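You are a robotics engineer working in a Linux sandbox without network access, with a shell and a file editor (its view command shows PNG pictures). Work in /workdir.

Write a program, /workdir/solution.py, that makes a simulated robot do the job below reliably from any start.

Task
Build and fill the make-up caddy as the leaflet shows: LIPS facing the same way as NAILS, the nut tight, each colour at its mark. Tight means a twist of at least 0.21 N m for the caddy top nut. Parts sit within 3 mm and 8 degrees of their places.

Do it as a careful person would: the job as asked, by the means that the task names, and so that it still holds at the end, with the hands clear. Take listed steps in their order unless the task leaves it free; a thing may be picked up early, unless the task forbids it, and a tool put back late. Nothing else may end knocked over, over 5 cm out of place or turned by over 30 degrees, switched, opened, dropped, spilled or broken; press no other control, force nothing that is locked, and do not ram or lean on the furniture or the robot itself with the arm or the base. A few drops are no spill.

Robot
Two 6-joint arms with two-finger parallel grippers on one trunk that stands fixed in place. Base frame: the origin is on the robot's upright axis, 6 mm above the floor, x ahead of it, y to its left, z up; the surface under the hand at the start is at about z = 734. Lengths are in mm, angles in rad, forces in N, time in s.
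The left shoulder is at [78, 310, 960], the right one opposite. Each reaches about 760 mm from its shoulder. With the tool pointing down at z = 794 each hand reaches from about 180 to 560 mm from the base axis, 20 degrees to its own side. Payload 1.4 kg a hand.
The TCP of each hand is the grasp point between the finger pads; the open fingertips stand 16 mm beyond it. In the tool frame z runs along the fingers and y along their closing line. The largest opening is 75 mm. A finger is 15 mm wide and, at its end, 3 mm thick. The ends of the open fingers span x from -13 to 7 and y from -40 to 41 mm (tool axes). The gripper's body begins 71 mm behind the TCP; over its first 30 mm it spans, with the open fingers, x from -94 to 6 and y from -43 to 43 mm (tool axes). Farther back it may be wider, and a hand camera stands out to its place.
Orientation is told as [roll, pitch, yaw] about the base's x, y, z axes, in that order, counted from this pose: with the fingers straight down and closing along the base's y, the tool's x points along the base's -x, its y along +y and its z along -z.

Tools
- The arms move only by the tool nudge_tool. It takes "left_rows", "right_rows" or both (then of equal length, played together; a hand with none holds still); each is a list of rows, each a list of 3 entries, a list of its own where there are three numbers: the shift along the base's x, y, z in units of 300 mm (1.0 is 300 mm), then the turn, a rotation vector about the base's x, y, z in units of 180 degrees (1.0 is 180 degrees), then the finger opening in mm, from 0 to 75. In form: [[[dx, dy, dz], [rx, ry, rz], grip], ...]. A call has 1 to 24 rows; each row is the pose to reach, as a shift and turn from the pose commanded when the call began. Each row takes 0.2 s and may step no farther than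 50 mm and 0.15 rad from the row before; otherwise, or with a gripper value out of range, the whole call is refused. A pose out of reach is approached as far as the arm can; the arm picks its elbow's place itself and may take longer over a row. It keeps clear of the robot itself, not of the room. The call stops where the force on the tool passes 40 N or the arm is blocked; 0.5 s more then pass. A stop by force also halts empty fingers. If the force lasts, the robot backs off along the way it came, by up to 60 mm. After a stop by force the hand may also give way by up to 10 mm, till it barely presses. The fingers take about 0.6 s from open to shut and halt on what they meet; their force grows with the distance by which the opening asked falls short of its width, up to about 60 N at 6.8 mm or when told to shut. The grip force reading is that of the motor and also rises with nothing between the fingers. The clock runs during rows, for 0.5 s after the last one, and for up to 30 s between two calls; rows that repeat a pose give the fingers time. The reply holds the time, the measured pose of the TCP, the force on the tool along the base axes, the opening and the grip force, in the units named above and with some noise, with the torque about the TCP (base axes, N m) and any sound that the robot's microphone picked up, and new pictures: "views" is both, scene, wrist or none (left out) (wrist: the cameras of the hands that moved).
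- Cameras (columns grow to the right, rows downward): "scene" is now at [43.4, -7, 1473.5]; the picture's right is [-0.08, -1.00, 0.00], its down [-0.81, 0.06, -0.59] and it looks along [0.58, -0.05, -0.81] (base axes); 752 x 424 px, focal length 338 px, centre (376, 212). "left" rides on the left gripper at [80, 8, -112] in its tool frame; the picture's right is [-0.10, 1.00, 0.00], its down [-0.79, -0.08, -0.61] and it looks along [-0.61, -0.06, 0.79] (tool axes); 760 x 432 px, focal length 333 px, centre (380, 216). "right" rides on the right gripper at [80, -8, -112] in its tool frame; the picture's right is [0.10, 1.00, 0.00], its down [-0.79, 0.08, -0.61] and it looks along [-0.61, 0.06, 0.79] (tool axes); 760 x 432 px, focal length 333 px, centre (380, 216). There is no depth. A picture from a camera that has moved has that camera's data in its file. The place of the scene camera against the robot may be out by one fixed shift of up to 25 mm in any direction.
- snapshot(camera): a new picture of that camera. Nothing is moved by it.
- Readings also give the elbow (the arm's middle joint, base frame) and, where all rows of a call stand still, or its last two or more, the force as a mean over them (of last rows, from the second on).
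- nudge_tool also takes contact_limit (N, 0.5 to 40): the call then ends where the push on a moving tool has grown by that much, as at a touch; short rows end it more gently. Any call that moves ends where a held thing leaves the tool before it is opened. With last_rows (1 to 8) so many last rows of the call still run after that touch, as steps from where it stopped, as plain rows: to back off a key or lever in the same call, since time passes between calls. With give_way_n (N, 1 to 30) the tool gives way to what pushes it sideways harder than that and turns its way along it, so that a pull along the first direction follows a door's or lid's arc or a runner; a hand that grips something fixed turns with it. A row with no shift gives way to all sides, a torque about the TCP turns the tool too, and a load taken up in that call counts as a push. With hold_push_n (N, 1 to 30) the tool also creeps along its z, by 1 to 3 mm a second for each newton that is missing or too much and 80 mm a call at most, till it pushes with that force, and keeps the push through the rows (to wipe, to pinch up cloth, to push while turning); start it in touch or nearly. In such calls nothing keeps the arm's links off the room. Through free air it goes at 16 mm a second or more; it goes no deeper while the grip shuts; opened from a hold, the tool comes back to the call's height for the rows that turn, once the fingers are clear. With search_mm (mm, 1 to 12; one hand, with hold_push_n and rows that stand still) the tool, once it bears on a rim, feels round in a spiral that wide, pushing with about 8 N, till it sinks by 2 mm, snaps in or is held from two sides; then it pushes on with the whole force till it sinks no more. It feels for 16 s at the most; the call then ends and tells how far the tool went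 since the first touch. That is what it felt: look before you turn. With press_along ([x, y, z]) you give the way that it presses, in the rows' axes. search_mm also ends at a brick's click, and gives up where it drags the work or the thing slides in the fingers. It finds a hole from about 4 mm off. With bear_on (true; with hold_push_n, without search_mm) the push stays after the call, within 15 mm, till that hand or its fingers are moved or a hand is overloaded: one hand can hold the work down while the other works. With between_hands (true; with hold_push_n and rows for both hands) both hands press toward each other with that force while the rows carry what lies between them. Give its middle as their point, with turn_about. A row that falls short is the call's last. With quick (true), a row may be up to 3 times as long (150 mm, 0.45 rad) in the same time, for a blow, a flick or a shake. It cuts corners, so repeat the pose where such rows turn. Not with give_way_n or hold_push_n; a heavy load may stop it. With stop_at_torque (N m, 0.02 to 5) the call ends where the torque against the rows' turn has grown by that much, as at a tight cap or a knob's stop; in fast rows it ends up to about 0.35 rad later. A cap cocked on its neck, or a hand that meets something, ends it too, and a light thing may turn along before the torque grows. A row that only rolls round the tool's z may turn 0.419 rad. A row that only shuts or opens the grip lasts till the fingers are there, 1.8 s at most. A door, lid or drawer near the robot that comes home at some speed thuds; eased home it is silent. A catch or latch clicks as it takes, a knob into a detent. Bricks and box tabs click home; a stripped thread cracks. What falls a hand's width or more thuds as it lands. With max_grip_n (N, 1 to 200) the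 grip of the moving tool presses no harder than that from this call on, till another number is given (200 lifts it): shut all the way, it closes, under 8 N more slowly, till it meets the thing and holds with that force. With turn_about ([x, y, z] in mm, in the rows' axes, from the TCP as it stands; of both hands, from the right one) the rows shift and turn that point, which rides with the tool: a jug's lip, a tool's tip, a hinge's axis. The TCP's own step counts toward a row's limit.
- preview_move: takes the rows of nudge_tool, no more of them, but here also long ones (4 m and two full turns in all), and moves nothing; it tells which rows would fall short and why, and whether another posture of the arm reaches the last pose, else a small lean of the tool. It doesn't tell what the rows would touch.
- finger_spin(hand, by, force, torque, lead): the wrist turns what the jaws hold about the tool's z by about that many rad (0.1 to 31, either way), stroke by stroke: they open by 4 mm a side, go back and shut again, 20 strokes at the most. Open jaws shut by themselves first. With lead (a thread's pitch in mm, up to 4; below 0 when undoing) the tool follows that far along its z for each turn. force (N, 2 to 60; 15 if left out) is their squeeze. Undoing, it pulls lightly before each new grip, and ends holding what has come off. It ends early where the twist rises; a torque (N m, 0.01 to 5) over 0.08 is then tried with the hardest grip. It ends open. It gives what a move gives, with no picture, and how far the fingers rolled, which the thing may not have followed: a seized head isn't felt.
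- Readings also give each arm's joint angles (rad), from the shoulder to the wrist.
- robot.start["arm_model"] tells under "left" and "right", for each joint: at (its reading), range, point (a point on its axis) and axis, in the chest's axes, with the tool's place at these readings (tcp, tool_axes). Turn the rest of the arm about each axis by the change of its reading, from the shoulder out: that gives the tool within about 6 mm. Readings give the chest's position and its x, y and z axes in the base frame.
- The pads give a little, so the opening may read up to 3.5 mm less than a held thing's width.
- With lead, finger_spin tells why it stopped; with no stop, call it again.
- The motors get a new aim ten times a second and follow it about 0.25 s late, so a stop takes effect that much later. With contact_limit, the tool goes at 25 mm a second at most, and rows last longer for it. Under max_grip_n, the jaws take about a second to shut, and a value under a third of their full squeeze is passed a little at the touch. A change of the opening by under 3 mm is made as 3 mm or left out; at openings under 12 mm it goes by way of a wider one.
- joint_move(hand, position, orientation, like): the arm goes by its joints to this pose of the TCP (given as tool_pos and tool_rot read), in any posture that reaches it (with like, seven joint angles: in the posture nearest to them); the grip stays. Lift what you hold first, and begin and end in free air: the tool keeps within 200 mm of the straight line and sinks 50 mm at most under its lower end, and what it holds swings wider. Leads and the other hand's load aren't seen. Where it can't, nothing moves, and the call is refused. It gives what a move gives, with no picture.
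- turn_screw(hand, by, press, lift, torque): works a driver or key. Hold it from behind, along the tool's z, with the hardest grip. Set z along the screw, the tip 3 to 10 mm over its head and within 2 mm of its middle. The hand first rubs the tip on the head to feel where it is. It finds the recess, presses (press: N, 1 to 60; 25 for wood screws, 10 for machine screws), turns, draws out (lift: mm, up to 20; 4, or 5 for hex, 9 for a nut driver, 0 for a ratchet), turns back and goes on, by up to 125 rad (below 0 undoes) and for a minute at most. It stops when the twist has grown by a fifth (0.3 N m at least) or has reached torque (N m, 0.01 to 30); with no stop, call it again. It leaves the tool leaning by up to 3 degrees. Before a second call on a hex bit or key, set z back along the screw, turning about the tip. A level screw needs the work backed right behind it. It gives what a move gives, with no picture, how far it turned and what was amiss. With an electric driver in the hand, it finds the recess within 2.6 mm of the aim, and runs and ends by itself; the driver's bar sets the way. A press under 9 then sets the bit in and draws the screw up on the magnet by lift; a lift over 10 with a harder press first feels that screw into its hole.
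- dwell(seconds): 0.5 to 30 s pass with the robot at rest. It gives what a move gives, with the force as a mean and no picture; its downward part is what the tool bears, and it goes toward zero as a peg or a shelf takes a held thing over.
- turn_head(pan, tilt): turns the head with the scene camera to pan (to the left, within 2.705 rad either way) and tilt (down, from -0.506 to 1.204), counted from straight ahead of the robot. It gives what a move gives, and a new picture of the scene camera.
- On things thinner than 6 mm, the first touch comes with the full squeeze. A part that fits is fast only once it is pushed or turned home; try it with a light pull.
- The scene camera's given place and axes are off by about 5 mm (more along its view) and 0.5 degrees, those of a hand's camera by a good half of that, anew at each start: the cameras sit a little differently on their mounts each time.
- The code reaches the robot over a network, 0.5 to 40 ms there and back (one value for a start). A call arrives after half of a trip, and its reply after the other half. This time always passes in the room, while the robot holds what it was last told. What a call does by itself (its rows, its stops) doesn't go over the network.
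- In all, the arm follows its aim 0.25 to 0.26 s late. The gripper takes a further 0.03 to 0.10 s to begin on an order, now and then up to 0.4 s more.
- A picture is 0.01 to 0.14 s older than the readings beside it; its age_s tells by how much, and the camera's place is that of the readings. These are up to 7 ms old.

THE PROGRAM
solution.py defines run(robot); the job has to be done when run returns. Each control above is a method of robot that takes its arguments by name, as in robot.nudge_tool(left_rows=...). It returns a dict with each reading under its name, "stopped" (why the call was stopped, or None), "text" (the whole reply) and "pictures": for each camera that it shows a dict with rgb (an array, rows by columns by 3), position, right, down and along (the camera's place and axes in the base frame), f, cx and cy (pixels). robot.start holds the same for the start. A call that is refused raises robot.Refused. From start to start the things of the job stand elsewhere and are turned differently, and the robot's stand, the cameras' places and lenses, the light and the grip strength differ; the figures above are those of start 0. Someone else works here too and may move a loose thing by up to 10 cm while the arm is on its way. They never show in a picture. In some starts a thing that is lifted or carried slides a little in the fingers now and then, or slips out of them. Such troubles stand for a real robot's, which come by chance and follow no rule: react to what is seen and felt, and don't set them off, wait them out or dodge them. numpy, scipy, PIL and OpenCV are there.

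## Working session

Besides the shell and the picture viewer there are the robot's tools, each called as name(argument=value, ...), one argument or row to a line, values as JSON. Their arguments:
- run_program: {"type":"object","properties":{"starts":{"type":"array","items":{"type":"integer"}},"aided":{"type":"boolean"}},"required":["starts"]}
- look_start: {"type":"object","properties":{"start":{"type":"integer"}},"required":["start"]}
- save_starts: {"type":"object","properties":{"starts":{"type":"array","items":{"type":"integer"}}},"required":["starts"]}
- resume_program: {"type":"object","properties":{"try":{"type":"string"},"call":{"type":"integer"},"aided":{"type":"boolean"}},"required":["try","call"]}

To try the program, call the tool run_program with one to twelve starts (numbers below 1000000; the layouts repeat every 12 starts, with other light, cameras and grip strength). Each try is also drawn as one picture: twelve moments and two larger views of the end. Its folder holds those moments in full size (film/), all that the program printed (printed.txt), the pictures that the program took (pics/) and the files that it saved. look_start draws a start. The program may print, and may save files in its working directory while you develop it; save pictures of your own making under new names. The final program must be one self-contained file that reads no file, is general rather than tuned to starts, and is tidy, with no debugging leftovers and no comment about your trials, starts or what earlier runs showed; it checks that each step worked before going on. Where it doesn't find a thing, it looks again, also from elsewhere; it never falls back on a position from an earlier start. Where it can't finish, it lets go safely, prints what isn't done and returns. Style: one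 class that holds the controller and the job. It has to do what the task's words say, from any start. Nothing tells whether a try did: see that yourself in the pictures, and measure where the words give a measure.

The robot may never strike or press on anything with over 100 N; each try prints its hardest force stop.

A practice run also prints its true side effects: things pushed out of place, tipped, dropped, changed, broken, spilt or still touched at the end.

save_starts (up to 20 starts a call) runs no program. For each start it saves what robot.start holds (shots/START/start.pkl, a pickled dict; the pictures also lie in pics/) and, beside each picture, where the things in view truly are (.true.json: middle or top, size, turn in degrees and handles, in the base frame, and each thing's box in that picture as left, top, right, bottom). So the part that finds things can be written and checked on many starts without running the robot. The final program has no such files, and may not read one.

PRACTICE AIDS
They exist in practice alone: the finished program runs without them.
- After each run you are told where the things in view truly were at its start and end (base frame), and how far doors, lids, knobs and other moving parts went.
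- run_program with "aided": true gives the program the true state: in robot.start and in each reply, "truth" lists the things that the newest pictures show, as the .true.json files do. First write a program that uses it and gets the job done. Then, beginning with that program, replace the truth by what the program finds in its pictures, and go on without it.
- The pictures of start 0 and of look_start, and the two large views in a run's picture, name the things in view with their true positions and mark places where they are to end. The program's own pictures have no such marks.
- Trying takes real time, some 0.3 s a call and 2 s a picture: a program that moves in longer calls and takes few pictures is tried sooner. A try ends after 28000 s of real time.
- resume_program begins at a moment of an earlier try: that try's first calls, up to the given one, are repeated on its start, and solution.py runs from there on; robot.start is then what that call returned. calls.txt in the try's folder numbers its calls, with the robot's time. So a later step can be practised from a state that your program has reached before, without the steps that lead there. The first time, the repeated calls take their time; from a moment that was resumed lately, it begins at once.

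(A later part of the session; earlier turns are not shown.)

```bash
cd /workdir; cat dev/src/p3.py; cat dev/src/wrap.py
```

```text
# ---------------------------------------------------------------- pictures
# Here all poses are in the camera's frame. A blocker is a (pose, shape) that may hide something.

DIRECTIONS = 8
DEPTH_CELL = 3
GOOD_FIT, SURE_FIT = 0.52, 0.68
GRAZING = 0.26  # the least downward slope of a line of sight that is trusted to be free


def make_view(picture):
    rgb = np.asarray(picture["rgb"], np.float32)[..., :3]
    soft = cv2.GaussianBlur(rgb, (0, 0), 1.0)
    some = soft[::4, ::4].reshape(-1, 3) + 1
    pale = some[(some.min(1) > 0.72 * some.max(1)) & (some.max(1) > 90) & (some.max(1) < 250)]
    pale = pale[np.argsort(-pale[:, 1])[:len(pale) // 3]]
    white = np.median(pale, axis=0) if len(pale) > 100 else np.full(3, 200, np.float32)
    covered = np.ones(rgb.shape[:2], np.uint8)
    covered[3:-3, 3:-3] = 0
    return Record(f=float(picture["f"]), centre=np.array([picture["cx"], picture["cy"]], np.float32) - 0.5,
                  rgb=cv2.GaussianBlur(rgb, (0, 0), 0.6), soft=soft, white=white, covered=covered,
                  distances=None, colours={})


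def project(view, points):
    return points[..., :2] / np.maximum(points[..., 2:], 1) * view.f + view.centre


def project_along(view, points, along):
    z = np.maximum(points[..., 2:], 1)
    return (along[..., :2] - points[..., :2] / z * along[..., 2:]) * (view.f / z)


def pixel_index(view, pixels):
    rows, columns = view.covered.shape
    return (np.clip(pixels[..., 1] + 0.5, 0, rows - 1).astype(int),
            np.clip(pixels[..., 0] + 0.5, 0, columns - 1).astype(int))


def pixel_rays(view, rows, columns):
    return np.c_[(np.c_[columns.ravel(), rows.ravel()] - view.centre) / view.f, np.ones(rows.size)]


def cover_hand(view, tool, gap):
    """Marks the pixels that a hand's fingers and their rail fill."""
    half = max(48, gap / 2 + 27)
    parts = [list(product((7, -60), (half, -half), (-52, -100)))]
    for sign, levels in product((1, -1), ((15.5, -12), (-12, -56))):
        parts.append([(x, sign * (gap / 2 + y), z) for z in levels
                      for x, y in ((7, 0), (7, finger_section(z)[1]), (max(finger_section(z)[0], -70), 0))])
    mask = np.zeros_like(view.covered)
    for part in parts:
        points = apply(tool, np.array(part, float))
        if points[:, Z].min() > 20:
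            cv2.fillConvexPoly(mask, cv2.convexHull(project(view, points).round().astype(np.int32)), 1)
    view.covered |= cv2.dilate(mask, np.ones((7, 7), np.uint8))


def cover_balls(view, pose, balls):
    for centre, radius in zip(apply(pose, balls[:, :3]), balls[:, 3]):
        if centre[Z] > 2 * radius:
            across = np.linalg.svd(centre[None])[2][1:]
            cv2.fillConvexPoly(view.covered, project(view, centre + ring(radius) @ across).astype(np.int32), 1)


def colour_map(view, colour):
    """How well each pixel matches a colour, from 0 to 1. Glare gives one half."""
    if colour == "lipstick" and colour not in view.colours:
        view.colours[colour] = np.maximum.reduce([colour_map(view, each) for each in LIPSTICK_TINTS])
    if colour not in view.colours:
        hue, tolerance, pale, deep, dark, bright = COLOURS[colour]
        typical = cv2.cvtColor(np.float32([[[hue, max(pale + deep, 0) / 2, 1]]]), cv2.COLOR_HSV2RGB)
        rgb, burnt = view.soft / view.white, view.soft > 240
        unburnt = np.clip(typical * np.maximum.reduce(cv2.split(rgb / typical))[..., None], rgb, 1.4 * rgb)
        match = 0.5 * (np.minimum.reduce(cv2.split(view.soft / np.minimum(view.white + 5, 228))) > 1)
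        for h, s, v in (cv2.split(cv2.cvtColor(image, cv2.COLOR_RGB2HSV))
                        for image in (rgb, np.where(burnt, unburnt, rgb))):
            inside = np.minimum.reduce([(tolerance - np.abs(wrap(h - hue, 360))) / 6, (s - pale) / 0.08,
                                        (deep - s) / 0.1, (v - dark) / 0.05, (bright - v) / 0.1])
            match = np.clip(inside + 0.5, match, 1)
        view.colours[colour] = match
    return view.colours[colour]


def edge_distances(view):
    """For each direction, every pixel's distance to the nearest edge that runs that way."""
    if view.distances is None:
        slopes = [cv2.Sobel(view.soft, cv2.CV_32F, *order) for order in ((1, 0), (0, 1))]
        channel = (slopes[0] ** 2 + slopes[1] ** 2).argmax(2)[..., None]
        dx, dy = (np.take_along_axis(slope, channel, 2)[..., 0] for slope in slopes)
        edges = cv2.Canny(dx.astype(np.int16), dy.astype(np.int16), 20, 40, L2gradient=True) > 0
        direction = np.arctan2(dx, -dy) * DIRECTIONS / math.pi
        view.distances = np.array([
            cv2.distanceTransform((~edges | (np.abs(wrap(direction - k, DIRECTIONS)) > 1)).astype(np.uint8),
                                  cv2.DIST_L2, 3) for k in range(DIRECTIONS)])
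    return view.distances


def first_hit(blockers, rays):
    """The multiple of each ray at which it first meets a blocker."""
    nearest, directions = np.full(len(rays), np.inf), unit(rays)
    for pose, shape in blockers:
        eye = inverse(pose)[:3, 3]
        for body in shape.bodies:
            centre = apply(pose, body.centre)
            near = np.flatnonzero(centre @ centre - (directions @ centre) ** 2 < body.radius ** 2)
            if len(near):
                rate = rays[near] @ (pose[:3, :3] @ body.normals.T) + 1e-12
                crossing = (body.offsets - body.normals @ eye) / rate
                enter, leave = np.where(rate < 0, crossing, 0).max(1), np.where(rate > 0, crossing, np.inf).min(1)
                nearest[near] = np.minimum(nearest[near], np.where(enter < leave, enter, np.inf))
    return nearest


def depth_map(view, blockers):
    """How far each pixel sees before it meets a blocker or the hand."""
    height, width = view.covered.shape
    rows, columns = np.mgrid[1:height + 1:DEPTH_CELL, 1:width + 1:DEPTH_CELL]
    depth = first_hit(blockers, pixel_rays(view, rows, columns)).reshape(rows.shape)
    depth = depth.repeat(DEPTH_CELL, 0).repeat(DEPTH_CELL, 1)[:height, :width]
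    return np.where(view.covered, -np.inf, depth)


def rate_poses(view, shape, colour, poses, scale, depth):
    """How well many poses agree with the edges (to within scale pixels) and the colour."""
    edges, skin, rates = shape.coarse, shape.skin.astype(np.float32), []
    corners = edges.points + edges.bevel * unit(edges.first + edges.second)
    for batch in np.array_split(poses.astype(np.float32), 1 + len(poses) // 300):
        axes, places = batch[:, :3, :3].transpose(0, 2, 1), batch[:, None, :3, 3]
        eyes = -(axes * places).sum(2)
        first, second = (eyes @ n.T > (edges.points * n).sum(1) for n in (edges.first, edges.second))
        points = corners @ axes + places
        along = project_along(view, points, edges.along @ axes)
        weight = ((first ^ second) | (first & edges.sharp)) * edges.weight * np.hypot(along[..., 0], along[..., 1])
        direction = np.rint(np.arctan2(along[..., 1], along[..., 0]) * (DIRECTIONS / math.pi)).astype(int)
        index = pixel_index(view, project(view, points))
        match = 1 / (1 + (edge_distances(view)[(direction % DIRECTIONS,) + index] / scale) ** 2)
        rate = (weight * np.where(points[..., Z] < depth[index] + 3, match, 0.35)).sum(1) / (weight.sum(1) + 1e-6)
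        if colour:
            points = skin[:, :3] @ axes + places
            index = pixel_index(view, project(view, points))
            weight = np.maximum(eyes @ skin[:, 3:].T - (skin[:, :3] * skin[:, 3:]).sum(1), 0)
            match = np.where(points[..., Z] < depth[index] + 3, colour_map(view, colour)[index], 0.5)
            rate += 0.5 * (weight * match).sum(1) / (weight.sum(1) + 1e-6)
        rates.append(rate)
    return np.concatenate(rates)


def pixel_slopes(view, pose, points, normals):
    """How far points of a shape move along normals of the picture for a twist of the shape."""
    seen = apply(pose, points)
    z = np.maximum(seen[:, 2:], 20)
    slope = view.f * np.c_[normals / z, -(normals * seen[:, :2]).sum(1, keepdims=True) / z ** 2] @ pose[:3, :3]
    return np.c_[slope, np.cross(points, slope)]


def outline(view, shape, pose, blockers=()):
    """The edge points of a shape that the camera sees, and what share of all of them these are."""
    edges = shape.fine
    sight = unit(inverse(pose)[:3, 3] - edges.points)
    first, second = (sight * edges.first).sum(1), (sight * edges.second).sum(1)
    rim = first * second < 0
    outward, across = unit(edges.first + edges.second), unit(np.cross(sight, edges.along))
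    across *= np.sign((across * outward).sum(1, keepdims=True))
    points = edges.points + edges.bevel * np.where(rim[:, None], across, outward)
    keep = rim | ((np.minimum(first, second) > 0.12) & edges.sharp)
    weight = (edges.weight * np.where(rim | (edges.bevel[:, 0] == 0), 1, 0.1))[keep]
    points = points[keep]
    seen = apply(pose, points)
    pixels, along = project(view, seen), project_along(view, seen, edges.along[keep] @ pose[:3, :3].T)
    keep = (seen[:, Z] > 20) & (view.covered[pixel_index(view, pixels)] == 0)
    keep[keep] = first_hit(blockers, seen[keep]) > 0.99
    length = norm(along[keep], axis=1)
    return Record(points=points[keep], pixels=pixels[keep], normals=unit(along[keep])[:, ::-1] * [1, -1],
                  weight=weight[keep] * np.minimum(length / 4, 1), length=weight[keep] @ length,
                  share=weight[keep].sum() / (weight.sum() + 1e-6))


def edge_peaks(view, line, reach):
    """The offsets and strengths of the three strongest edges across each point of an outline."""
    steps = np.arange(-reach - 1, reach + 1.01, 0.5)
    profile = 0
    for aside in (-1.5, 0, 1.5):
        start = line.pixels + aside * line.normals[:, ::-1] * [1, -1]
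        at = (start[:, None] + steps[:, None] * line.normals[:, None]).astype(np.float32)
        profile = profile + cv2.remap(view.rgb, at, None, cv2.INTER_CUBIC, borderMode=cv2.BORDER_REPLICATE) / 3
    slope = norm(profile[:, 2:] - profile[:, :-2], axis=2)
    before, here, after = slope[:, :-2], slope[:, 1:-1], slope[:, 2:]
    strength = np.where((here >= before) & (here > after) & (here > 6), here, 0)
    offset = steps[2:-2] + np.clip(0.25 * (before - after) / np.minimum(before - 2 * here + after, -1e-6), -1, 1)
    best = np.argsort(-strength, axis=1)[:, :3]
    return np.take_along_axis(offset, best, 1), np.minimum(np.take_along_axis(strength, best, 1) / 20, 1)


def visible_skin(view, shape, pose, blockers):
    """The pixels of a shape's painted faces, with weights."""
    points = apply(pose, shape.skin[:, :3])
    index = pixel_index(view, project(view, points))
    facing = -(unit(points) * (shape.skin[:, 3:] @ pose[:3, :3].T)).sum(1)
    return index, np.maximum(facing - 0.1, 0) * (view.covered[index] == 0) * (first_hit(blockers, points) > 0.99)


def refine(view, shape, colour, expected, prior, pose, blockers):
    """Draws a shape from pose onto the nearest edges. Gives None if too little of it shows."""
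    stiffness = np.linalg.inv(prior)
    for scales in ((2.5, 2.0, 1.5), (1.2, 1.0, 0.8), (0.6, 0.6, 0.6)):
        line = outline(view, shape, pose, blockers)
        if line.length < 30:
            return None
        offsets, strengths = edge_peaks(view, line, round(2 * scales[0] + 1))
        for scale in scales:
            moved = ((project(view, apply(pose, line.points)) - line.pixels) * line.normals).sum(1)
            pull = strengths / (1 + ((offsets - moved[:, None]) / scale) ** 2) ** 2
            pick = np.arange(len(pull)), pull.argmax(1)
            miss, weight = offsets[pick] - moved, line.weight * pull[pick] / 0.35 ** 2
            slopes = pixel_slopes(view, pose, line.points, line.normals)
            information = slopes.T @ (slopes * weight[:, None])
            force = slopes.T @ (weight * miss) - stiffness @ to_twist(inverse(expected) @ pose)
            pose = pose @ from_twist(np.linalg.solve(information + stiffness, force))
    twist = to_twist(inverse(expected) @ pose)
    edges = line.weight @ (np.minimum(2 * strengths[pick], 1) / (1 + (miss / 0.9) ** 4)) / line.weight.sum()
    paint = 1.0
    if colour:
        index, weight = visible_skin(view, shape, pose, blockers)
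        paint = (weight @ colour_map(view, colour)[index] + 0.3) / (weight.sum() + 0.5)
    surprise = math.sqrt(twist @ stiffness @ twist)
    return Record(pose=pose, twist=twist, information=information, edges=edges, paint=paint, share=line.share,
                  length=line.length, surprise=surprise,
                  quality=edges - max(0.0, 0.55 - paint) - 0.004 * surprise ** 2)


def fit_shape(view, shape, colour, expected, prior, blockers, depth=None):
    """The best fit near the expected pose; a wide prior is first searched with a swarm of poses."""
    line = outline(view, shape, expected, blockers)
    if line.length < 30:
        return None
    slopes = pixel_slopes(view, expected, line.points, line.normals)
    metric, stiffness = slopes.T @ slopes / len(slopes), np.linalg.inv(prior)
    scale = math.sqrt(np.trace(metric @ prior))
    starts = [np.zeros(6)]
    if scale > 1.5:
        random = np.random.default_rng(0)
        depth = depth_map(view, blockers) if depth is None else depth
        swarm = random.standard_normal((int(min(120 * scale, 3000)), 6)) @ np.linalg.cholesky(prior).T * 1.3
        scale = min(max(scale / 3, 2.0), 12.0)
        while True:
            rates = rate_poses(view, shape, colour, expected @ from_twist(swarm), scale, depth)
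            swarm = swarm[np.argsort(0.003 * ((swarm @ stiffness) * swarm).sum(1) - rates)]
            if scale < 1.2:
                break
            jitter = np.linalg.cholesky(np.linalg.inv(3 * stiffness + 3 * metric / scale ** 2))
            swarm = np.vstack([swarm[:25], swarm[:25].repeat(14, 0) + random.standard_normal((350, 6)) @ jitter.T])
            scale *= 0.75
        while len(swarm) and len(starts) < 3:
            starts.append(swarm[0])
            apart = swarm - swarm[0]
            swarm = swarm[((apart @ metric) * apart).sum(1) > 2.5 ** 2]
    fits = [refine(view, shape, colour, expected, prior, expected @ from_twist(start), blockers) for start in starts]
    return max(filter(None, fits), key=lambda fit: fit.quality, default=None)


def end_evidence(view, thing, pose, blockers):
    """How much speaks for a pose's way round: a lipstick's band, or the dark hole under the nut."""
    prior = spread([1.5, 1.5, 1.5, 0.03, 0.03, 0.01], shift(*thing.shape.centre))
    fit = refine(view, thing.shape, None, pose, prior, pose, blockers)
    if not fit or thing.kind == "lipstick":
        return (fit.edges - 0.5) * fit.length if fit else 0.0
    points = apply(fit.pose, level(np.vstack([ring(2.0), ring(6.5)]), 1.3))
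    red = view.rgb[pixel_index(view, project(view, points))][:, 0] + 1
    darkness = np.clip(0.62 - np.quantile(red[:16] / red[16:], 0.7), -0.3, 0.3)
    return darkness * max(0.0, unit(points[0]) @ fit.pose[:3, Z] - 0.15) * fit.length


def borrowed(view, shape, pose, blockers):
    """The share of a shape's outline that runs along the outlines of other things."""
    line = outline(view, shape, pose, blockers)
    shared = np.zeros(len(line.pixels), bool)
    for number, (at, known) in enumerate(blockers):
        other = outline(view, known, at, blockers[:number] + blockers[number + 1:])
        apart = line.pixels[:, None] - other.pixels
        shared |= ((np.abs((apart * other.normals).sum(2)) < 2) & (np.abs(line.normals @ other.normals.T) > 0.97)
                   & (norm(apart, axis=2) < 4 * view.f / apply(at, other.points)[:, Z])).any(1)
    return line.weight @ shared / (line.weight.sum() + 1e-6)


def edge_on(pose, limit=0.3):
    """Whether a divider shows too little of its face for its place within its own plane to be told."""
    return abs(unit(apply(pose, 45 * UP)) @ pose[:3, Y]) < limit


def spot_match(view, shape, pose, blockers):
    """How well the colours at a shape's marks correlate with the true ones; 0 if too few show."""
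    points = apply(pose, np.array([at for _, at in shape.spots]))
    index = pixel_index(view, project(view, points))
    shown = (view.covered[index] == 0) & (first_hit(blockers, points) > 0.99) & (unit(points) @ pose[:3, Z] < -0.3)
    if shown.sum() <= len(shown) / 2:
        return 0.0
    true = cv2.cvtColor(np.float32([[MARK_TINTS[colour] for colour, _ in shape.spots]]), cv2.COLOR_HSV2RGB)[0]
    a, b = (unit((rgb[shown] - rgb[shown].mean(0)).ravel()) for rgb in (true, view.rgb[index] / view.white))
    return float(a @ b)



# ======== development wrapper
import pickle, time, traceback, copy
np.set_printoptions(precision=1, suppress=True, linewidth=200)
OUT = open('out.txt', 'w', buffering=1)
class Tap:
    def __init__(s, robot):
        s._r = robot; s.start = robot.start if len(robot.start.get('pictures') or ()) == 3 else pickle.load(open('/workdir/shots/0/start.pkl', 'rb')); s.Refused = robot.Refused; s.n = 0; s.log = []; s.t = 0; s.truth = robot.start.get('truth'); s.last = robot.start
    def __getattr__(s, name):
        def f(**k):
            s.n += 1
            r = getattr(s._r, name)(**k); s.t = r.get('t', s.t)
            if r.get('pictures'): s.truth = r.get('truth'); s.pic = list(r['pictures'].values())[0]
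            else: s.last = r
            s.log.append((s.n, name, k, {a: b for a, b in r.items() if a not in ('pictures',)}))
            odd = {a: b for a, b in r.items() if b and not (a.startswith(('left_', 'right_', 'chest', 'head', 'stops so', 'stopped in')) or 'joints allow' in a or a in ('text', 't', 'pictures', 'truth'))}
            if odd: print(f'!! {s.n} {name}', str(odd)[:300], file=OUT)
            return r
        return f
class Dev(CaddyBuilder):
    def __init__(s, robot):
        s.events = []; super().__init__(Tap(robot)); s.t0 = time.process_time()
    def state(s):
        sh = {id(t.shape): t.kind for t in s.things}
        return copy.deepcopy({k: v for k, v in s.__dict__.items() if k not in ('robot', 'events')}, sh)
    def say(s, *a):
        print(f'[{s.robot.n} t{s.robot.t:.0f}]', *a, file=OUT)
    def picture(s, arm=None):
        v = super().picture(arm); v.n = s.robot.n
        s.events.append(('pic', v.n, v.camera.name, {k: x for k, x in s.robot.pic.items() if k != 'rgb'}, s.state(), s.robot.truth))
        return v
    def measure(s, view, frame, shape, colour, blockers, start=None):
        e = s.relative(view.camera, frame); f = super().measure(view, frame, shape, colour, blockers, start)
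        l = outline(view, shape, f.pose if f else e, blockers)
        s.events.append(('fit', view.n, frame.name, f and f.quality, l.pixels.astype(np.float32)))
        if f:
            d = to_twist(inverse(e @ shift(*shape.centre)) @ f.pose @ shift(*shape.centre))
            s.say(f'  . {view.camera.name[0]} {frame.name:16s} q{f.quality:.2f} e{f.edges:.2f} p{f.paint:.2f} sh{f.share:.2f} s{f.surprise:.1f} d{norm(d[:3]):.1f} r{norm(d[3:]) / DEG:.1f}', '' if f.quality > GOOD_FIT else 'BAD')
        return f
    def hunt(s, view, thing, *a, **k):
        thing.fit = None; r = super().hunt(view, thing, *a, **k); thing.fit and s.say('hunt', thing.name, r, thing.fit and round(thing.fit.quality, 2), s.show(thing) if r else ''); return r
    def err(s, arm, pose):
        P = s.pose(arm.tool); return f'{P[:3, 3] - pose[:3, 3]} {to_twist(P @ inverse(pose))[3:] / DEG}'
    def glide(s, arm, poses, *a, **k):
        r = super().glide(arm, poses, *a, **k); s.say('  glide', s.err(arm, poses[-1])); return r
    def shake(s, arm, command, *a, **k):
        P = s.tool_at(arm, command); r = super().shake(arm, command, *a, **k); s.say('  shake', s.err(arm, P), (arm.command - arm.q) * 1e3); return r
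    def take(s, arm, thing, grasp):
        s.say('TAKE', thing.name, arm.name, s.show(thing), 'tilt', round(180 - tilt_of(grasp.pose) / DEG), grasp.pose[:3, 3]); r = super().take(arm, thing, grasp); s.say('TOOK', r, arm.gap, arm.q); return r
    def show(s, t):
        P = s.pose(t); return f'{P[:3, 3]} yaw {yaw_of(P) / DEG:.1f} tilt {tilt_of(P) / DEG:.1f}'
def run(robot):
    d = Dev(robot); w0 = time.strftime('%X')
    try: d.run()
    except Exception: print(traceback.format_exc())
    finally:
        d.events.append(('end', d.robot.n, d.state())); d.say('cpu', round(time.process_time() - d.t0), w0, time.strftime('%X'))
        pickle.dump((d.events, d.robot.log), open('log.pkl', 'wb'))
def _off(s, st): e = s.offset(st); return f'{e[:3]} {e[3:] / DEG}'
def _wrap(name, after=None, before=None):
    def f(s, *a, **k):
        before and before(s, *a, **k); r = getattr(CaddyBuilder, name)(s, *a, **k); after and after(s, r, *a, **k); return r
    setattr(Dev, name, f)
def _cur(s): return next((x for x in getattr(s, 'steps', []) if not x.done), None)
_wrap('watch', lambda s, r, arm, both=False: s.say('WATCH', _off(s, _cur(s)), 'inhand', to_twist(arm.held.pose @ arm.grasp.pose) * [1, 1, 1, 57, 57, 57], arm.gap))
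_wrap('work', lambda s, r, arm, *a: s.say('WORK', r, _off(s, _cur(s)) if arm.held is not s.base else (s.err(arm, a[1][0][0]), a[1][0][1], round(a[2], 2)), 'F', s.robot.last[arm.name + '_contact_force']))
_wrap('hover', None, lambda s, arm, st, seat, signs, tol: s.say('HOVER', st.thing.name, signs))
_wrap('insert', lambda s, r, arm, st, seat: s.say('INSERTED', st.thing.name, r))
def _allow(s, view, arm):
    c = np.trace(s.covariance); CaddyBuilder.allow_for_slip(s, view, arm)
    if np.trace(s.covariance) > c: s.say('UPSET', arm.held.name, view.camera.name)
Dev.allow_for_slip = _allow
def resume(s, run, n):
    ev = pickle.load(open(f'/workdir/runs/{run}/log.pkl', 'rb'))[0]; sh = {t.kind: t.shape for t in s.things}
    st = ev[-1][2] if n == ev[-1][1] else [e for e in ev if e[0] == 'pic' and e[1] == n][0][4]
    s.__dict__.update(st); s.robot.n = n; s.t0 = time.process_time()
    for t in s.things: t.shape = sh[t.kind]
    s.fences = [fences(s.pose(t), a.side) for a, t in zip(s.arms, s.trays)]
_wrap('sits', lambda s, r, st: s.say('SITS', st.thing.name, r, st.thing.fit and round(st.thing.fit.quality, 2), _off(s, st)))
_wrap('resists', lambda s, r, arm: s.say('RESISTS', r, s.robot.last[arm.name + '_ft_torque'], (arm.command - arm.q) * 1e3, arm.gap))
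_wrap('stroke', lambda s, r, arm, st, c: s.say('STROKE', r, len(c), s.robot.last[arm.name + '_ft_torque'], round((arm.command - arm.q)[5] * 1e3), s.offset(st)[:3]))
_wrap('best_turn', lambda s, r, steps: s.say('TURN', round(r / DEG), s.show(s.base), np.array(s.dbg[2])))
_wrap('check_ends', lambda s, r, v, t: s.say('  ends', t.name, round(t.ends), s.pose(t)[:3, 2]))
_wrap('lose', None, lambda s, t: s.say('LOST', t.name, s.show(t)))
_wrap('restage', lambda s, r, *a: s.say('RESTAGED', r), lambda s, st, p: s.say('RESTAGE', st.thing.name, len(p)))
_wrap('set_down', None, lambda s, arm, sp: s.say('SETDOWN', arm.held.name))
_wrap('survey', lambda s, r: s.say('SURVEYED'))
def _attempt(s, st, last):
    try: return CaddyBuilder.attempt(s, st, last)
    except Exception as e: s.say('SETBACK', st.thing.name, e, [f.name for f in traceback.extract_tb(e.__traceback__) if f.name != 'f'][2:]); raise
Dev.attempt = _attempt
_wrap('drag', None, lambda s, arm, tool, t, move: s.say('DRAG', t.name, s.show(t), move[:2, 3], round(tilt_of(tool @ DOWN) / DEG)))
_wrap('dislodge', None, lambda s, t: s.say('DISLODGE', t.name, s.show(t)))
```

```bash
cd /workdir; head -330 dev/src/p4.py
```

```text
# ---------------------------------------------------------------- room to move

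ROBOT_BOXES = np.array([[-100, 0, 875, 275, 430, 35], [-100, 0, 1200, 220, 200, 350]], float)
AWKWARD = 5.5  # how much dearer than the best pick a way of handling may be before a better one is prepared
TABLE_BOX = np.array([[500, 0, -500, 2000, 2000, 500]], float)


def gather_boxes(groups):
    """Joins groups (pose, boxes [centre, half size] in its frame) for box_distance."""
    axes, centres, halves = [], [], []
    for pose, boxes in groups:
        axes += [pose[:3, :3]] * len(boxes)
        centres.append(boxes[:, :3] + pose[:3, 3] @ pose[:3, :3])
        halves.append(boxes[:, 3:])
    return np.array(axes), np.vstack(centres), np.vstack(halves)


def box_distance(boxes, pose, balls, enough=40.0):
    """The least distance between boxes and balls in the frame of pose; below 0 they overlap."""
    axes, centres, halves = boxes
    points = apply(pose, balls[:, :3])
    middle = points.mean(0)
    extent = (norm(points - middle, axis=1) + balls[:, 3]).max()
    near = (np.abs(middle @ axes - centres) - halves).max(1) < extent + enough
    if not near.any():
        return enough
    out = np.abs(axes[near].transpose(0, 2, 1) @ points.T - centres[near, :, None]) - halves[near, :, None]
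    distance = norm(np.maximum(out, 0), axis=1) + np.minimum(out.max(1), 0) - balls[:, 3]
    return min(enough, float(distance.min()))


def fences(tray, side):
    """Boxes that stand for whatever is behind a tray and on its outer side."""
    axes = shift(*tray[:3, 3]) @ turn(Z, wrap(yaw_of(tray), QUARTER))
    return axes, np.array([[410, 0, 0, 200, 500, 300], [0, 250 * side, 0, 135, 100, 116]], float)


def shape_balls(shape):
    return np.c_[shape.coarse.points, shape.coarse.bevel]


class CaddyBuilder:
    """Holds what is known of the room and the robot, drives the arms and does the job."""

    def __init__(self, robot):
        self.robot = robot
        self.frames, self.covariance = [], np.zeros((0, 0))
        self.table = self.add_frame("table", None, shift(z=738), [0, 0, 10, 0, 0, 0])
        self.scene = self.add_frame("scene", None, IDENTITY, np.zeros(6))
        self.arms = [self.add_arm(name) for name in SIDES]
        self.things, self.fences, self.steps = [], [], []
        self.base, = self.add_things("base", base_shape(), ["wood"])
        self.trays = self.add_things("tray", tray_shape(), ["tray"] * 2)
        self.tier, = self.add_things("tier", tier_shape(), ["wood"])
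        self.dividers = self.add_things("divider", divider_shape(), ["wood"] * 4)
        self.nut, = self.add_things("nut", nut_shape(), ["brass"])
        self.varnishes = self.add_things("varnish", varnish_shape(), VARNISH_POCKETS)
        self.lipsticks = self.add_things("lipstick", lipstick_shape(), ["lipstick"] * 6)

    # ------------------------------------------------------------ the estimate

    def add_frame(self, name, parent, pose, sigma, **more):
        """A pose against a parent frame, whose error is a part of the filter's state."""
        count = len(self.covariance)
        self.covariance = block_diag(self.covariance, spread(sigma)) if count else spread(sigma)
        self.frames.append(Record(index=slice(count, count + 6), name=name, parent=parent, pose=pose,
                                  arm=None, **more))
        return self.frames[-1]

    def add_arm(self, name):
        side, start = SIDES[name], self.robot.start
        q, count = read_joints(start, name), len(self.covariance)
        self.covariance = block_diag(self.covariance, spread(JOINT_ERROR))
        arm = Record(index=slice(count, count + 6), name=name, side=side, q=q, command=q, offsets=np.zeros(6),
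                     droop=np.zeros(6), gap=start[name + "_finger_gap"], opening=75.0, held=None, grasp=None,
                     busy=True, rest=side * max(0.0, -q[0]))
        arm.shoulder = self.add_frame("shoulder", None, shoulder_pose(side) @ turn(Y, -0.013),
                                      [9, 3, 2, 0.002, 0.006, 0.001])
        arm.tool = self.add_frame("tool", arm.shoulder, IDENTITY, np.zeros(6))
        arm.tool.arm = arm
        mount = inverse(shoulder_pose(side) @ arm_chain(side, q)[0]) @ camera_pose(start["pictures"][name])
        arm.camera = self.add_frame(name, arm.tool, mount, [2, 2, 3, 0.003, 0.003, 0.003])
        return arm

    def add_things(self, kind, shape, colours):
        things = [self.add_frame(f"{colour} {kind}" if len(set(colours)) > 1 else kind, self.table, IDENTITY,
                                 np.zeros(6), kind=kind, shape=shape, colour=colour, fit=None, found=False,
                                 known=False, strayed=False, sightings=0, area=None, tints=[], ends=math.inf,
                                 misses=[], duds=[])
                  for colour in colours]
        self.things += things
        return things

    def true_joints(self, arm):
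        return arm.q + arm.offsets + arm_sag(arm.side, arm.q) + JOINT_PLAY * np.tanh((arm.q - arm.command) / 0.003)

    def pose(self, frame):
        """Where a frame is thought to be, in the robot's base frame."""
        if frame is None:
            return IDENTITY
        link = arm_chain(frame.arm.side, self.true_joints(frame.arm))[0] if frame.arm else IDENTITY
        return self.pose(frame.parent) @ link @ frame.pose

    def place_of(self, frame):
        return self.pose(frame)[:3, 3]

    def relative(self, origin, frame):
        return inverse(self.pose(origin)) @ self.pose(frame)

    def on_table(self, pose):
        return shift(*pose[:2, 3], self.place_of(self.table)[Z]) @ turn(Z, yaw_of(pose))

    def riders(self, thing):
        """A thing and all that sits on it."""
        return [thing] + [rider for other in self.things if other.parent is thing for rider in self.riders(other)]

    def placed(self, thing):
        """Whether a thing has been found, and so has what it sits on."""
        return thing.found and (thing.parent not in self.things or self.placed(thing.parent))

    def sensitivity(self, origin, frame):
        """How the state's errors move a frame against another, as a twist in its own axes."""
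        slope = np.zeros((6, len(self.covariance)))
        for link, sign in ((frame, 1), (origin, -1)):
            while link is not None:
                slope[:, link.index] += sign * adjoint(self.pose(link))
                if link.arm:
                    jacobian = arm_jacobian(link.arm.side, self.true_joints(link.arm))
                    slope[:, link.arm.index] += sign * adjoint(self.pose(link.parent)) @ jacobian
                link = link.parent
        return adjoint(inverse(self.pose(frame))) @ slope

    def put(self, frame, parent, pose, covariance):
        """Starts a frame's estimate afresh at a pose in the base frame."""
        frame.parent, frame.pose = parent, inverse(self.pose(parent)) @ pose
        self.forget(frame, covariance)

    def rehang(self, frame, parent):
        """Ties a frame to another parent, keeping what is known of it."""
        change = np.eye(len(self.covariance))
        change[frame.index] = self.sensitivity(parent, frame)
        frame.parent, frame.pose = parent, self.relative(parent, frame)
        self.covariance = change @ self.covariance @ change.T

    def forget(self, part, covariance):
        self.covariance[part.index] = self.covariance[:, part.index] = 0
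        self.loosen(part, covariance)

    def loosen(self, part, covariance):
        self.covariance[part.index, part.index] += covariance

    def read(self, reply, moved=None):
        for arm in self.arms:
            if arm.name + "_joint angles" in reply:
                q = read_joints(reply, arm.name)
                travel = np.abs(q - arm.q).max()
                arm.q, arm.gap = q, reply[arm.name + "_finger_gap"]
                if travel > 0.004 or arm is moved:
                    self.loosen(arm, travel * spread(JOINT_ERROR / 25))
                    self.loosen(arm.shoulder, travel * spread([0.3, 0.3, 0.3, 0, 0, 0]))
                    arm.tool.pose = IDENTITY
                    root = adjoint(inverse(arm_chain(arm.side, q)[0])) @ arm_jacobian(arm.side, q) * JOINT_WOBBLE
                    self.forget(arm.tool, root @ root.T + spread([0.25] * 3 + [0.001] * 3))

    # ------------------------------------------------------------ looking

    def blockers(self, view, without):
        into = inverse(self.pose(view.camera))
        return [(into @ self.pose(thing), thing.shape) for thing in self.things
                if self.placed(thing) and thing is not without]

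    def expect(self, view, frame, shape):
        """A frame's pose before a camera, the covariance of that pose, and how it depends on the state."""
        pose, slope = self.relative(view.camera, frame), self.sensitivity(view.camera, frame)
        floor = np.repeat([0.1, 0.15 / shape.size], 3)
        if frame in self.dividers and edge_on(pose):
            floor += [3, 0, 3, 0, 0.08, 0]
        return pose, slope @ self.covariance @ slope.T + spread(floor, shift(*shape.centre)), slope

    def allow_for_slip(self, view, arm):
        """Loosens the estimate of a held thing if the view fits clearly better with a slip in the fingers."""
        thing = arm.held
        (expected, prior, _), blockers = self.expect(view, thing, thing.shape), self.blockers(view, thing)
        if edge_on(expected) if thing in self.dividers else view.camera is not arm.camera:
            return
        slip = spread([4.5, 0.2, 4.5, 0.005, 0.17, 0.005], arm.grasp.pose)
        slip += spread([0, 0, 0, 0, 0, 0.3 * (thing in self.varnishes)])
        calm, moved = (fit_shape(view, thing.shape, thing.colour, expected, covariance, blockers)
                       for covariance in (prior, prior + slip))
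        if calm and moved and moved.quality > GOOD_FIT and moved.edges > calm.edges + 0.1:
            self.loosen(thing, slip)

    def measure(self, view, frame, shape, colour, blockers, start=None):
        """Fits a frame's shape where it is expected, and corrects the estimate by a good fit."""
        expected, prior, slope = self.expect(view, frame, shape)
        if start is None:
            fit = fit_shape(view, shape, colour, expected, prior, blockers)
        else:
            fit = refine(view, shape, colour, expected, prior, start, blockers)
        if fit and frame is self.base:
            matches = [spot_match(view, shape, fit.pose @ turn(Z, k * QUARTER), blockers) for k in range(4)]
            fit.quality *= max(matches) < 0.8 or matches[0] > 0.3 or not matches[0]
        if fit and fit.quality > GOOD_FIT:
            stiffness = np.linalg.inv(prior)
            gain = self.covariance @ slope.T @ stiffness
            self.covariance -= gain @ (prior - np.linalg.inv(stiffness + fit.information)) @ gain.T
            self.covariance = (self.covariance + self.covariance.T) / 2
            step = gain @ fit.twist
            for part in self.frames:
                part.pose = part.pose @ from_twist(step[part.index])
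            for arm in self.arms:
                arm.offsets = arm.offsets + step[arm.index]
        return fit

    def sees(self, view, thing, start=None):
        """Measures a thing in a view and tells whether it is there."""
        blockers = self.blockers(view, thing)
        gleaming = thing in self.lipsticks and thing.parent is self.tier
        thing.fit = self.measure(view, thing, thing.shape, None if gleaming else thing.colour, blockers, start)
        if not self.in_sight(thing):
            return False
        if thing.strayed and thing.parent is self.table:
            self.prop_up(thing, self.place_of(view.camera))
        thing.sightings += thing.fit.quality > SURE_FIT + 0.08 * (thing in self.dividers) and self.telling(thing, thing.fit, 0.4)
        index, weight = visible_skin(view, thing.shape, thing.fit.pose, blockers)
        sides = view.soft[index][(weight > 0.1) & (np.abs(thing.shape.skin[:, 5]) < 0.5)]
        if len(sides) > 2:
            thing.tints.append(np.median(sides, axis=0) / view.white)
        return True

    def prop_up(self, thing, eye):
        """Moves the estimate of a thing toward the eye if it has sunk into what the thing rests on."""
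        balls, sight = shape_balls(thing.shape), eye - self.place_of(thing)
        points = apply(self.pose(thing), balls[:, :3])
        sunk = self.place_of(self.table)[Z] + self.support(thing, points).min() - (points[:, Z] - balls[:, 3]).min()
        if sunk > 0:
            thing.pose = shift(*sight * sunk / max(sight[Z], 50)) @ thing.pose
            self.loosen(thing, spread(sunk * np.array([0.4, 0.4, 0.4, 0.005, 0.005, 0.005])))

    def telling(self, thing, fit, share):
        """Whether enough of a thing shows in a fit to tell it from other edges."""
        return fit.share > share and not (thing in self.dividers and edge_on(fit.pose, 0.12))

    @staticmethod
    def in_sight(thing):
        return bool(thing.fit and thing.fit.quality > GOOD_FIT)

    def should_show(self, view, thing):
        """Whether a view had to show a loose thing well. One that is not yet confirmed is doubted sooner."""
        share = 0.3 if thing.sightings < 2 and thing is not self.base else 0.5
        return (thing.parent is self.table and thing.fit and (thing.fit.share > share or thing.fit.length > 500)
                and unit(self.place_of(view.camera) - self.place_of(thing))[Z] > GRAZING)

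    def picture(self, arm=None):
        camera = arm.camera if arm else self.scene
        view = make_view(self.robot.snapshot(camera=camera.name)["pictures"][camera.name])
        view.camera = camera
        for each in self.arms:
            cover_hand(view, self.relative(camera, each.tool), each.gap)
            if each is not arm:
                cover_balls(view, inverse(self.pose(camera)), self.arm_balls(each)[1 if arm else 0:])
        return view

    def support(self, thing, points):
        """The height over the table of what a thing would rest on at these points."""
        if thing.parent is self.base:
            return np.full(len(points), TIER_SEAT)
        height = np.zeros(len(points))
        floor = RAIL_TOP if thing is self.tier else TRAY_FLOOR
        tops = [(tray, floor) for tray in self.trays] + [(self.base, BASE_TOP)]
        for below, top in tops + [(self.tier, TIER_SEAT + TIER_TOP)] * (self.tier.parent is self.base):
            if below.found and thing.kind not in ("base", "tray"):
                local = apply(inverse(self.pose(below)), points)
                height[(np.abs(local[:, :2]) < below.shape.boxes[:, 3:5].max(0)).all(1)] = top
        return height

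    def candidates(self, view, thing, rest, near, radius, depth):
        """Poses of a thing, resting as in rest, that put its middle on a pixel of its colour."""
        shape, camera, table = thing.shape, self.pose(view.camera), self.place_of(self.table)[Z]
        rows, columns = np.nonzero(colour_map(view, thing.colour) > 0.6)
        rays = pixel_rays(view, rows, columns) @ camera[:3, :3].T
        centre = apply(rest, shape.centre)
        cell, places = shape.size / 16, []
        for height in (0.0, TRAY_FLOOR, RAIL_TOP, BASE_TOP, TIER_SEAT, TIER_SEAT + TIER_TOP):
            distance = (table + height + centre[Z] - camera[Z, 3]) / np.minimum(rays[:, Z], -1e-3)
            points = camera[:3, 3] + rays * distance[:, None]
            points = points[(distance < depth[rows, columns]) & (norm(points[:, :2] - near[:2], axis=1) < radius)
                            & (unit(rays)[:, Z] < -GRAZING) & (self.support(thing, points) == height)]
            places.append(level(np.unique(np.rint(points[:, :2] / cell), axis=0) * cell, table + height))
        period = 2 * math.pi / (shape.turns if abs(rest[Z, Z]) > 0.9 else 1)
        turns = [turn(Z, yaw) @ shift(*-centre[:2]) @ rest for yaw in np.arange(0, period - 0.01, 10 * DEG)]
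        places = np.vstack(places)
        poses = np.tile(turns, (len(places), 1, 1))
        poses[:, :3, 3] += places.repeat(len(turns), 0)
        return poses

    def leeway(self, thing):
        """How far a thing's height and lean may differ from those of a plain rest; more once the work has begun."""
        if self.steps:
            return {"tier": (14, 0.22), "base": (8, 0.045), "nut": (4, 0.025)}.get(thing.kind, (8, 0.2))
        return {"tier": (10, 0.15), "base": (8, 0.015), "tray": (3, 0.015)}.get(thing.kind, (2, 0.025))

    def ruled_out(self, thing, centre):
        """Whether a place is that of a twin of a thing, or one where it twice could not be taken."""
        twins = [apply(self.pose(twin), twin.shape.centre) for twin in self.things
                 if twin.found and twin.kind == thing.kind and twin is not thing]
        return sum(norm(centre - place) < thing.shape.size / 5 for place in 2 * twins + thing.duds) > 1

    def best_match(self, view, thing, area, others):
        """The best fit of a thing within an area that keeps out of the boxes of others."""
        shape, camera, (near, radius) = thing.shape, self.pose(view.camera), area
        into, blockers = inverse(camera), self.blockers(view, thing)
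        depth = depth_map(view, blockers)
        core = np.r_[shape.centre, 0][None] if shape.spots or self.steps else shape_balls(shape)
        load = [(self.relative(thing, rider), rider.shape) for rider in self.riders(thing)[1:]]
        rise, lean = self.leeway(thing)
        scale = max(2.0, shape.size * view.f / norm(near - camera[:3, 3]) / 28)
        matches = []
        for attitude in attitudes(thing.kind) if self.steps else [IDENTITY]:
            poses = self.candidates(view, thing, resting(shape, attitude), near, radius, depth)
            if len(poses):
                poses = poses[np.argsort(-rate_poses(view, shape, thing.colour, into @ poses, scale, depth))[:1500]]
            for _ in range(8 if shape.size > 150 else 5):
                if not len(poses):
                    break
                pose = poses[0]
                poses = poses[(norm(poses[:, :3, 3] - pose[:3, 3], axis=1) > shape.size / 8)
                              | ((poses[:, :3, :3] * pose[:3, :3]).sum((1, 2)) < 2.8)]
                axes = inverse(pose) @ shift(*apply(pose, shape.centre))
```

```bash
cd /workdir; tail -n +331 dev/src/p4.py
```

```text
                prior = spread([shape.size / 25 + rise / 2] * 2 + [rise, lean, lean, 0.1], axes)
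                hiding = blockers + [(into @ pose @ at, rider) for at, rider in load]
                fit = fit_shape(view, shape, thing.colour, into @ pose, prior, hiding, depth)
                if (fit and self.telling(thing, fit, 0.3)
                        and box_distance(others, camera @ fit.pose, core) > (-30 if shape.spots else -5)
                        and not self.ruled_out(thing, apply(camera @ fit.pose, shape.centre))):
                    fit.quality -= max(0.0, borrowed(view, shape, fit.pose, blockers) - 0.15)
                    matches.append(Record(fit=fit, pose=pose, blockers=hiding))
        return max(matches, key=lambda match: match.fit.quality + 0.2 * match.fit.share, default=None)

    def hunt(self, view, thing, bar=SURE_FIT):
        """Searches a view for a thing and takes it into the estimate. A covered base is found by its tier."""
        marker = self.tier if self.tier.parent is thing else thing
        shape, mount = marker.shape, self.relative(thing, marker)
        others = self.obstacles(without=self.riders(thing) + self.trays)
        match = self.best_match(view, marker, thing.area, others)
        thing.fit = match and match.fit
        if not match or match.fit.quality < bar:
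            return False
        facing = IDENTITY
        if shape.spots:
            ahead, back = (spot_match(view, shape, match.fit.pose @ turn(Z, angle), match.blockers)
                           for angle in (0, math.pi))
            habit = 0.6 * math.cos(yaw_of(match.pose) - yaw_of(self.pose(marker))) if thing.known else 0.0
            if max(ahead, back) < 0.55 and abs(ahead - back + habit) < 0.5:
                return False
            facing = turn(Z, math.pi * (ahead - back + habit < 0))
        pose = match.pose @ facing @ inverse(mount)
        pose = self.on_table(pose) if thing is self.base else pose
        axes = inverse(pose) @ shift(*apply(pose, thing.shape.centre))
        rise, lean = (6, 0.03) if thing in self.trays else (0.4, 0.6 / thing.shape.size)
        upset = thing is not self.base or tilt_of(self.pose(view.camera) @ match.fit.pose) > 2 * DEG
        if thing is self.tier or self.steps and upset:
            rise, lean = self.leeway(thing)
        self.put(thing, self.table, pose, spread([60, 60, rise, lean, lean, 0.5], axes))
        thing.sightings, thing.tints, thing.found = 0, [], True
        thing.strayed = bool(self.steps) and thing.kind in LOW_GRIPS
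        if self.steps and thing.kind in ("lipstick", "nut"):
            thing.ends = 0.0 if has_fallen(pose) else 15.0
        thing.found = self.sees(view, marker, match.fit.pose @ facing)
        thing.known |= thing.found
        return thing.found

    def check_ends(self, view, thing):
        """Turns the estimate of a part end over end once the views so far speak for that."""
        flip, blockers = turn_about(thing.shape.centre, [math.pi, 0, 0]), self.blockers(view, thing)
        kept, flipped = (end_evidence(view, thing, thing.fit.pose @ way, blockers) for way in (IDENTITY, flip))
        thing.ends += kept - flipped
        if thing.ends < 0:
            thing.ends, thing.sightings = -thing.ends, 1
            self.put(thing, self.table, self.pose(thing) @ flip,
                     spread([4, 4, 4, 0.06, 0.06, 0.02], shift(*thing.shape.centre)))

    def observe(self, view):
        """Measures all that a hand's camera shows, and searches the view for what is missing."""
        arm, shown = view.camera.parent.arm, []
        self.loosen(self.tier, spread([0, 0, 0, 0, 0, 0.03 * (self.tier.parent is self.base)]))
        for thing in self.things:
            thing.fit = None
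            if self.placed(thing) and thing.kind != "tray":
                line = outline(view, thing.shape, self.relative(view.camera, thing), self.blockers(view, thing))
                if line.share > 0.3 or line.length > 250:
                    shown.append((line.length, thing))
        shown = [thing for _, thing in sorted(shown, key=lambda entry: -entry[0])]
        for each in self.arms:
            if each.held:
                self.allow_for_slip(view, each)
        missed = [thing for thing in shown if not self.sees(view, thing)]
        if missed and all(thing in missed for thing in shown if thing is not arm.held):
            self.loosen(arm.tool, 9 * self.covariance[arm.tool.index, arm.tool.index])
        for thing in missed:
            if self.should_show(view, thing):
                self.loosen(thing, spread([2, 2, 0.2, 0.005, 0.005, 3 / thing.shape.size]))
            if not self.sees(view, thing) and self.should_show(view, thing):
                if thing.sightings < 2 and thing is not self.base:
                    thing.found = thing.known = False
                elif (thing.fit.quality < 0.4 and thing.fit.edges < 0.52
                      and not (self.tier.parent is thing and self.in_sight(self.tier))):
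                    thing.found, thing.area = False, (self.place_of(thing), 170)
        for bar in (0.82, SURE_FIT):
            absent = []
            for thing in self.things:
                hopeful = bar > SURE_FIT or self.in_sight(thing) or not thing.fit
                if thing.area and not thing.found and hopeful and thing.name not in absent:
                    absent += [] if self.hunt(view, thing, bar) else [thing.name]
        for thing in self.things:
            if thing.ends < 60 and thing.found and thing.parent is self.table and self.in_sight(thing):
                self.check_ends(view, thing)

    def look(self, arm):
        self.observe(self.picture(arm))

    def calibrate_camera(self, arm):
        """Finds the hand camera's true place on the hand from the outline of the fingers."""
        for gap in (75, 30, 52):
            self.grip(arm, gap)
            view = self.picture(arm)
            view.covered[3:-3, 3:-3] = 0
            self.measure(view, arm.tool, finger_shape(arm.gap, arm.camera.pose[Y, 3]), None, [])

    # ------------------------------------------------------------ moving

    def solve(self, arm, pose, margin=0.03):
        """The command that brings the tool truly to a pose, or None."""
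        q = arm_joints(arm.side, inverse(arm.shoulder.pose) @ pose)
        if q is None:
            return None
        q = q - arm.offsets + arm.droop
        if (q < JOINT_RANGE[0] + margin).any() or (q > JOINT_RANGE[1] - margin).any():
            return None
        return q - arm_sag(arm.side, q)

    def tool_at(self, arm, command):
        q = command - arm.droop
        return arm.shoulder.pose @ arm_chain(arm.side, q + arm.offsets + arm_sag(arm.side, q))[0]

    def leaned(self, arm, pose, pivot=None, margin=0.1, most=70):
        """The pose, tipped about pivot toward or away from the shoulder till it is in reach, or None."""
        pivot = pose[:3, 3] if pivot is None else pivot
        axes = shift(*pivot) @ turn(Z, self.heading(arm, pivot))
        local = inverse(axes) @ pose
        for angle in sorted(np.arange(-min(most, 30), most + 1, 1.5), key=abs):
            tipped = axes @ turn(Y, -angle * DEG) @ local
            if self.solve(arm, tipped, margin) is not None:
                return tipped
        return None

    def play(self, arm, commands, **options):
        """Plays one row for each joint command. Tells whether all of them ran."""
        for first in range(0, len(commands), 24):
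            batch, start = commands[first:first + 24], arm_chain(arm.side, arm.command)[0]
            poses = [arm_chain(arm.side, q)[0] for q in batch]
            rows = [[((pose[:3, 3] - start[:3, 3]) / 300).tolist(),
                     (to_twist(pose @ inverse(start))[3:] / math.pi).tolist(), arm.opening] for pose in poses]
            reply = self.robot.nudge_tool(**{arm.name + "_rows": rows}, **options)
            arm.command = batch[-1]
            self.read(reply, arm)
            if reply["stopped"] or any("out of reach" in key for key in reply):
                arm.command = arm.q
                return False
        return True

    def ramp(self, arm, start, end, step):
        """Joint commands from start to end, at most step mm (or as many fifths of a degree) apart."""
        count = 1
        while True:
            commands = np.linspace(start, end, count + 1)
            poses = [arm_chain(arm.side, q)[0] for q in commands]
            twists = np.array([to_twist(inverse(a) @ b) for a, b in zip(poses, poses[1:])])
            worst = max(norm(twists[:, :3], axis=1).max(), 300 * norm(twists[:, 3:], axis=1).max()) / step
            if worst <= 1:
                return list(commands[1:])
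            count = max(count + 1, int(count * worst))

    def grip(self, arm, opening):
        arm.opening = float(min(opening, 75))
        self.play(arm, [arm.command] * 3)

    def obstacles(self, arm=None, without=(), extra=()):
        """Boxes round all that is known; for an arm, round the other arm too."""
        groups = [(IDENTITY, ROBOT_BOXES), (self.pose(self.table), TABLE_BOX), *self.fences, *extra]
        groups += [(self.pose(thing), thing.shape.boxes) for thing in self.things
                   if thing.known and not thing.parent.arm and thing not in without]
        if arm:
            balls = self.arm_balls(self.other(arm))
            groups.append((IDENTITY, np.c_[balls, balls[:, 3], balls[:, 3]]))
        return gather_boxes(groups)

    def other(self, arm):
        return self.arms[arm is self.arms[0]]

    def arm_balls(self, arm):
        """A whole arm, roughly, as balls in the base frame."""
        tool, joints, _ = arm_chain(arm.side, self.true_joints(arm))
        hand = np.array([[0, 0, -10, 42], [-42, 0, -75, 62], [-44, 0, -130, 48], [75, 0, -125, 36]])
        links = np.vstack([np.linspace(a, b, 6) for a, b in zip(joints[1:3], joints[2:4])] + [joints[4]])
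        points = apply(arm.shoulder.pose, np.vstack([apply(tool, hand[:, :3]), links]))
        return np.c_[points, np.r_[hand[:, 3], np.full(len(links), 48)]]

    def load_balls(self, arm):
        balls = hand_balls(arm.side, round(max(arm.gap, arm.opening)))
        if arm.held:
            load = shape_balls(arm.held.shape)
            balls = np.vstack([balls, np.c_[apply(arm.held.pose, load[:, :3]), load[:, 3]]])
        return balls

    def travel(self, arm, pose, step=40.0):
        """Goes to a pose by the lowest way that keeps clear of everything."""
        boxes, balls = self.obstacles(arm), self.load_balls(arm)
        start, (goal,) = self.tool_at(arm, arm.command), self.commands_for(arm, [pose])
        ends = [(end[:3, 3], box_distance(boxes, end, balls) - 2) for end in (start, pose)]
        low, best = min(start[Z, 3], pose[Z, 3]), None
        for height in low + np.array([0, 40, 80, 120, 160, 210, 270]):
            vias = [self.leaned(arm, shift(z=height - end[Z, 3]) @ end) for end in (start, pose)
                    if height > end[Z, 3] + 5]
            corners = [arm.command] + [self.solve(arm, via) for via in vias if via is not None] + [goal]
            lack = 0.0
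            for a, b in zip(corners, corners[1:]):
                for q in self.ramp(arm, a, b, 20):
                    at = self.tool_at(arm, q)
                    wanted = min([25.0] + [room + 0.1 * norm(at[:2, 3] - place[:2]) for place, room in ends])
                    lack = max(lack, wanted - box_distance(boxes, at, balls))
            if best is None or lack < best[0] - 1:
                best = lack, corners
            if lack < 1:
                break
        commands = []
        for a, b in zip(best[1], best[1][1:]):
            commands += self.ramp(arm, a, b, step) + [b]
        return self.play(arm, commands)

    def heading(self, arm, point):
        x, y, _ = point - arm.shoulder.pose[:3, 3]
        return math.atan2(y, x)

    def park(self, arm):
        """Folds an arm up, its camera toward the base. It stays over the table, where the room is known."""
        target = self.place_of(self.base) + 60 * UP
        outward = min(arm.side * arm.rest, arm.side * self.heading(arm, target) + 1.25)
        wrists = product(np.linspace(0.9, 1.4, 4), np.linspace(0.9, 2.24, 9), np.linspace(-1.8, 1.8, 13))
        poses = [self.tool_at(arm, np.r_[-outward, FOLDED, wrist]) for wrist in wrists]
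        sights = np.array([unit(apply(inverse(pose @ arm.camera.pose), target)) for pose in poses])
        self.travel(arm, poses[np.argmax(sights @ PAST_FINGERS - 0.06 * np.array(poses)[:, Z, Z])])

    def engage(self, arm):
        """Clears the work area of the other arm."""
        if self.other(arm).busy:
            self.park(self.other(arm))
        arm.busy, self.other(arm).busy = True, False

    def point_at(self, arm, point, distance, yaw=0.0, tilt=0.0):
        """Puts a point into the free part of a hand's view (yaw counts from the arm's heading), if it can."""
        pose = pointing(point, self.heading(arm, point) + yaw, tilt) @ shift(0.4 * distance - 35, 0, -distance)
        pose = self.leaned(arm, pose, point)
        if pose is not None and box_distance(self.obstacles(arm), pose, self.load_balls(arm)) > 25:
            return self.travel(arm, pose)
        return False
```

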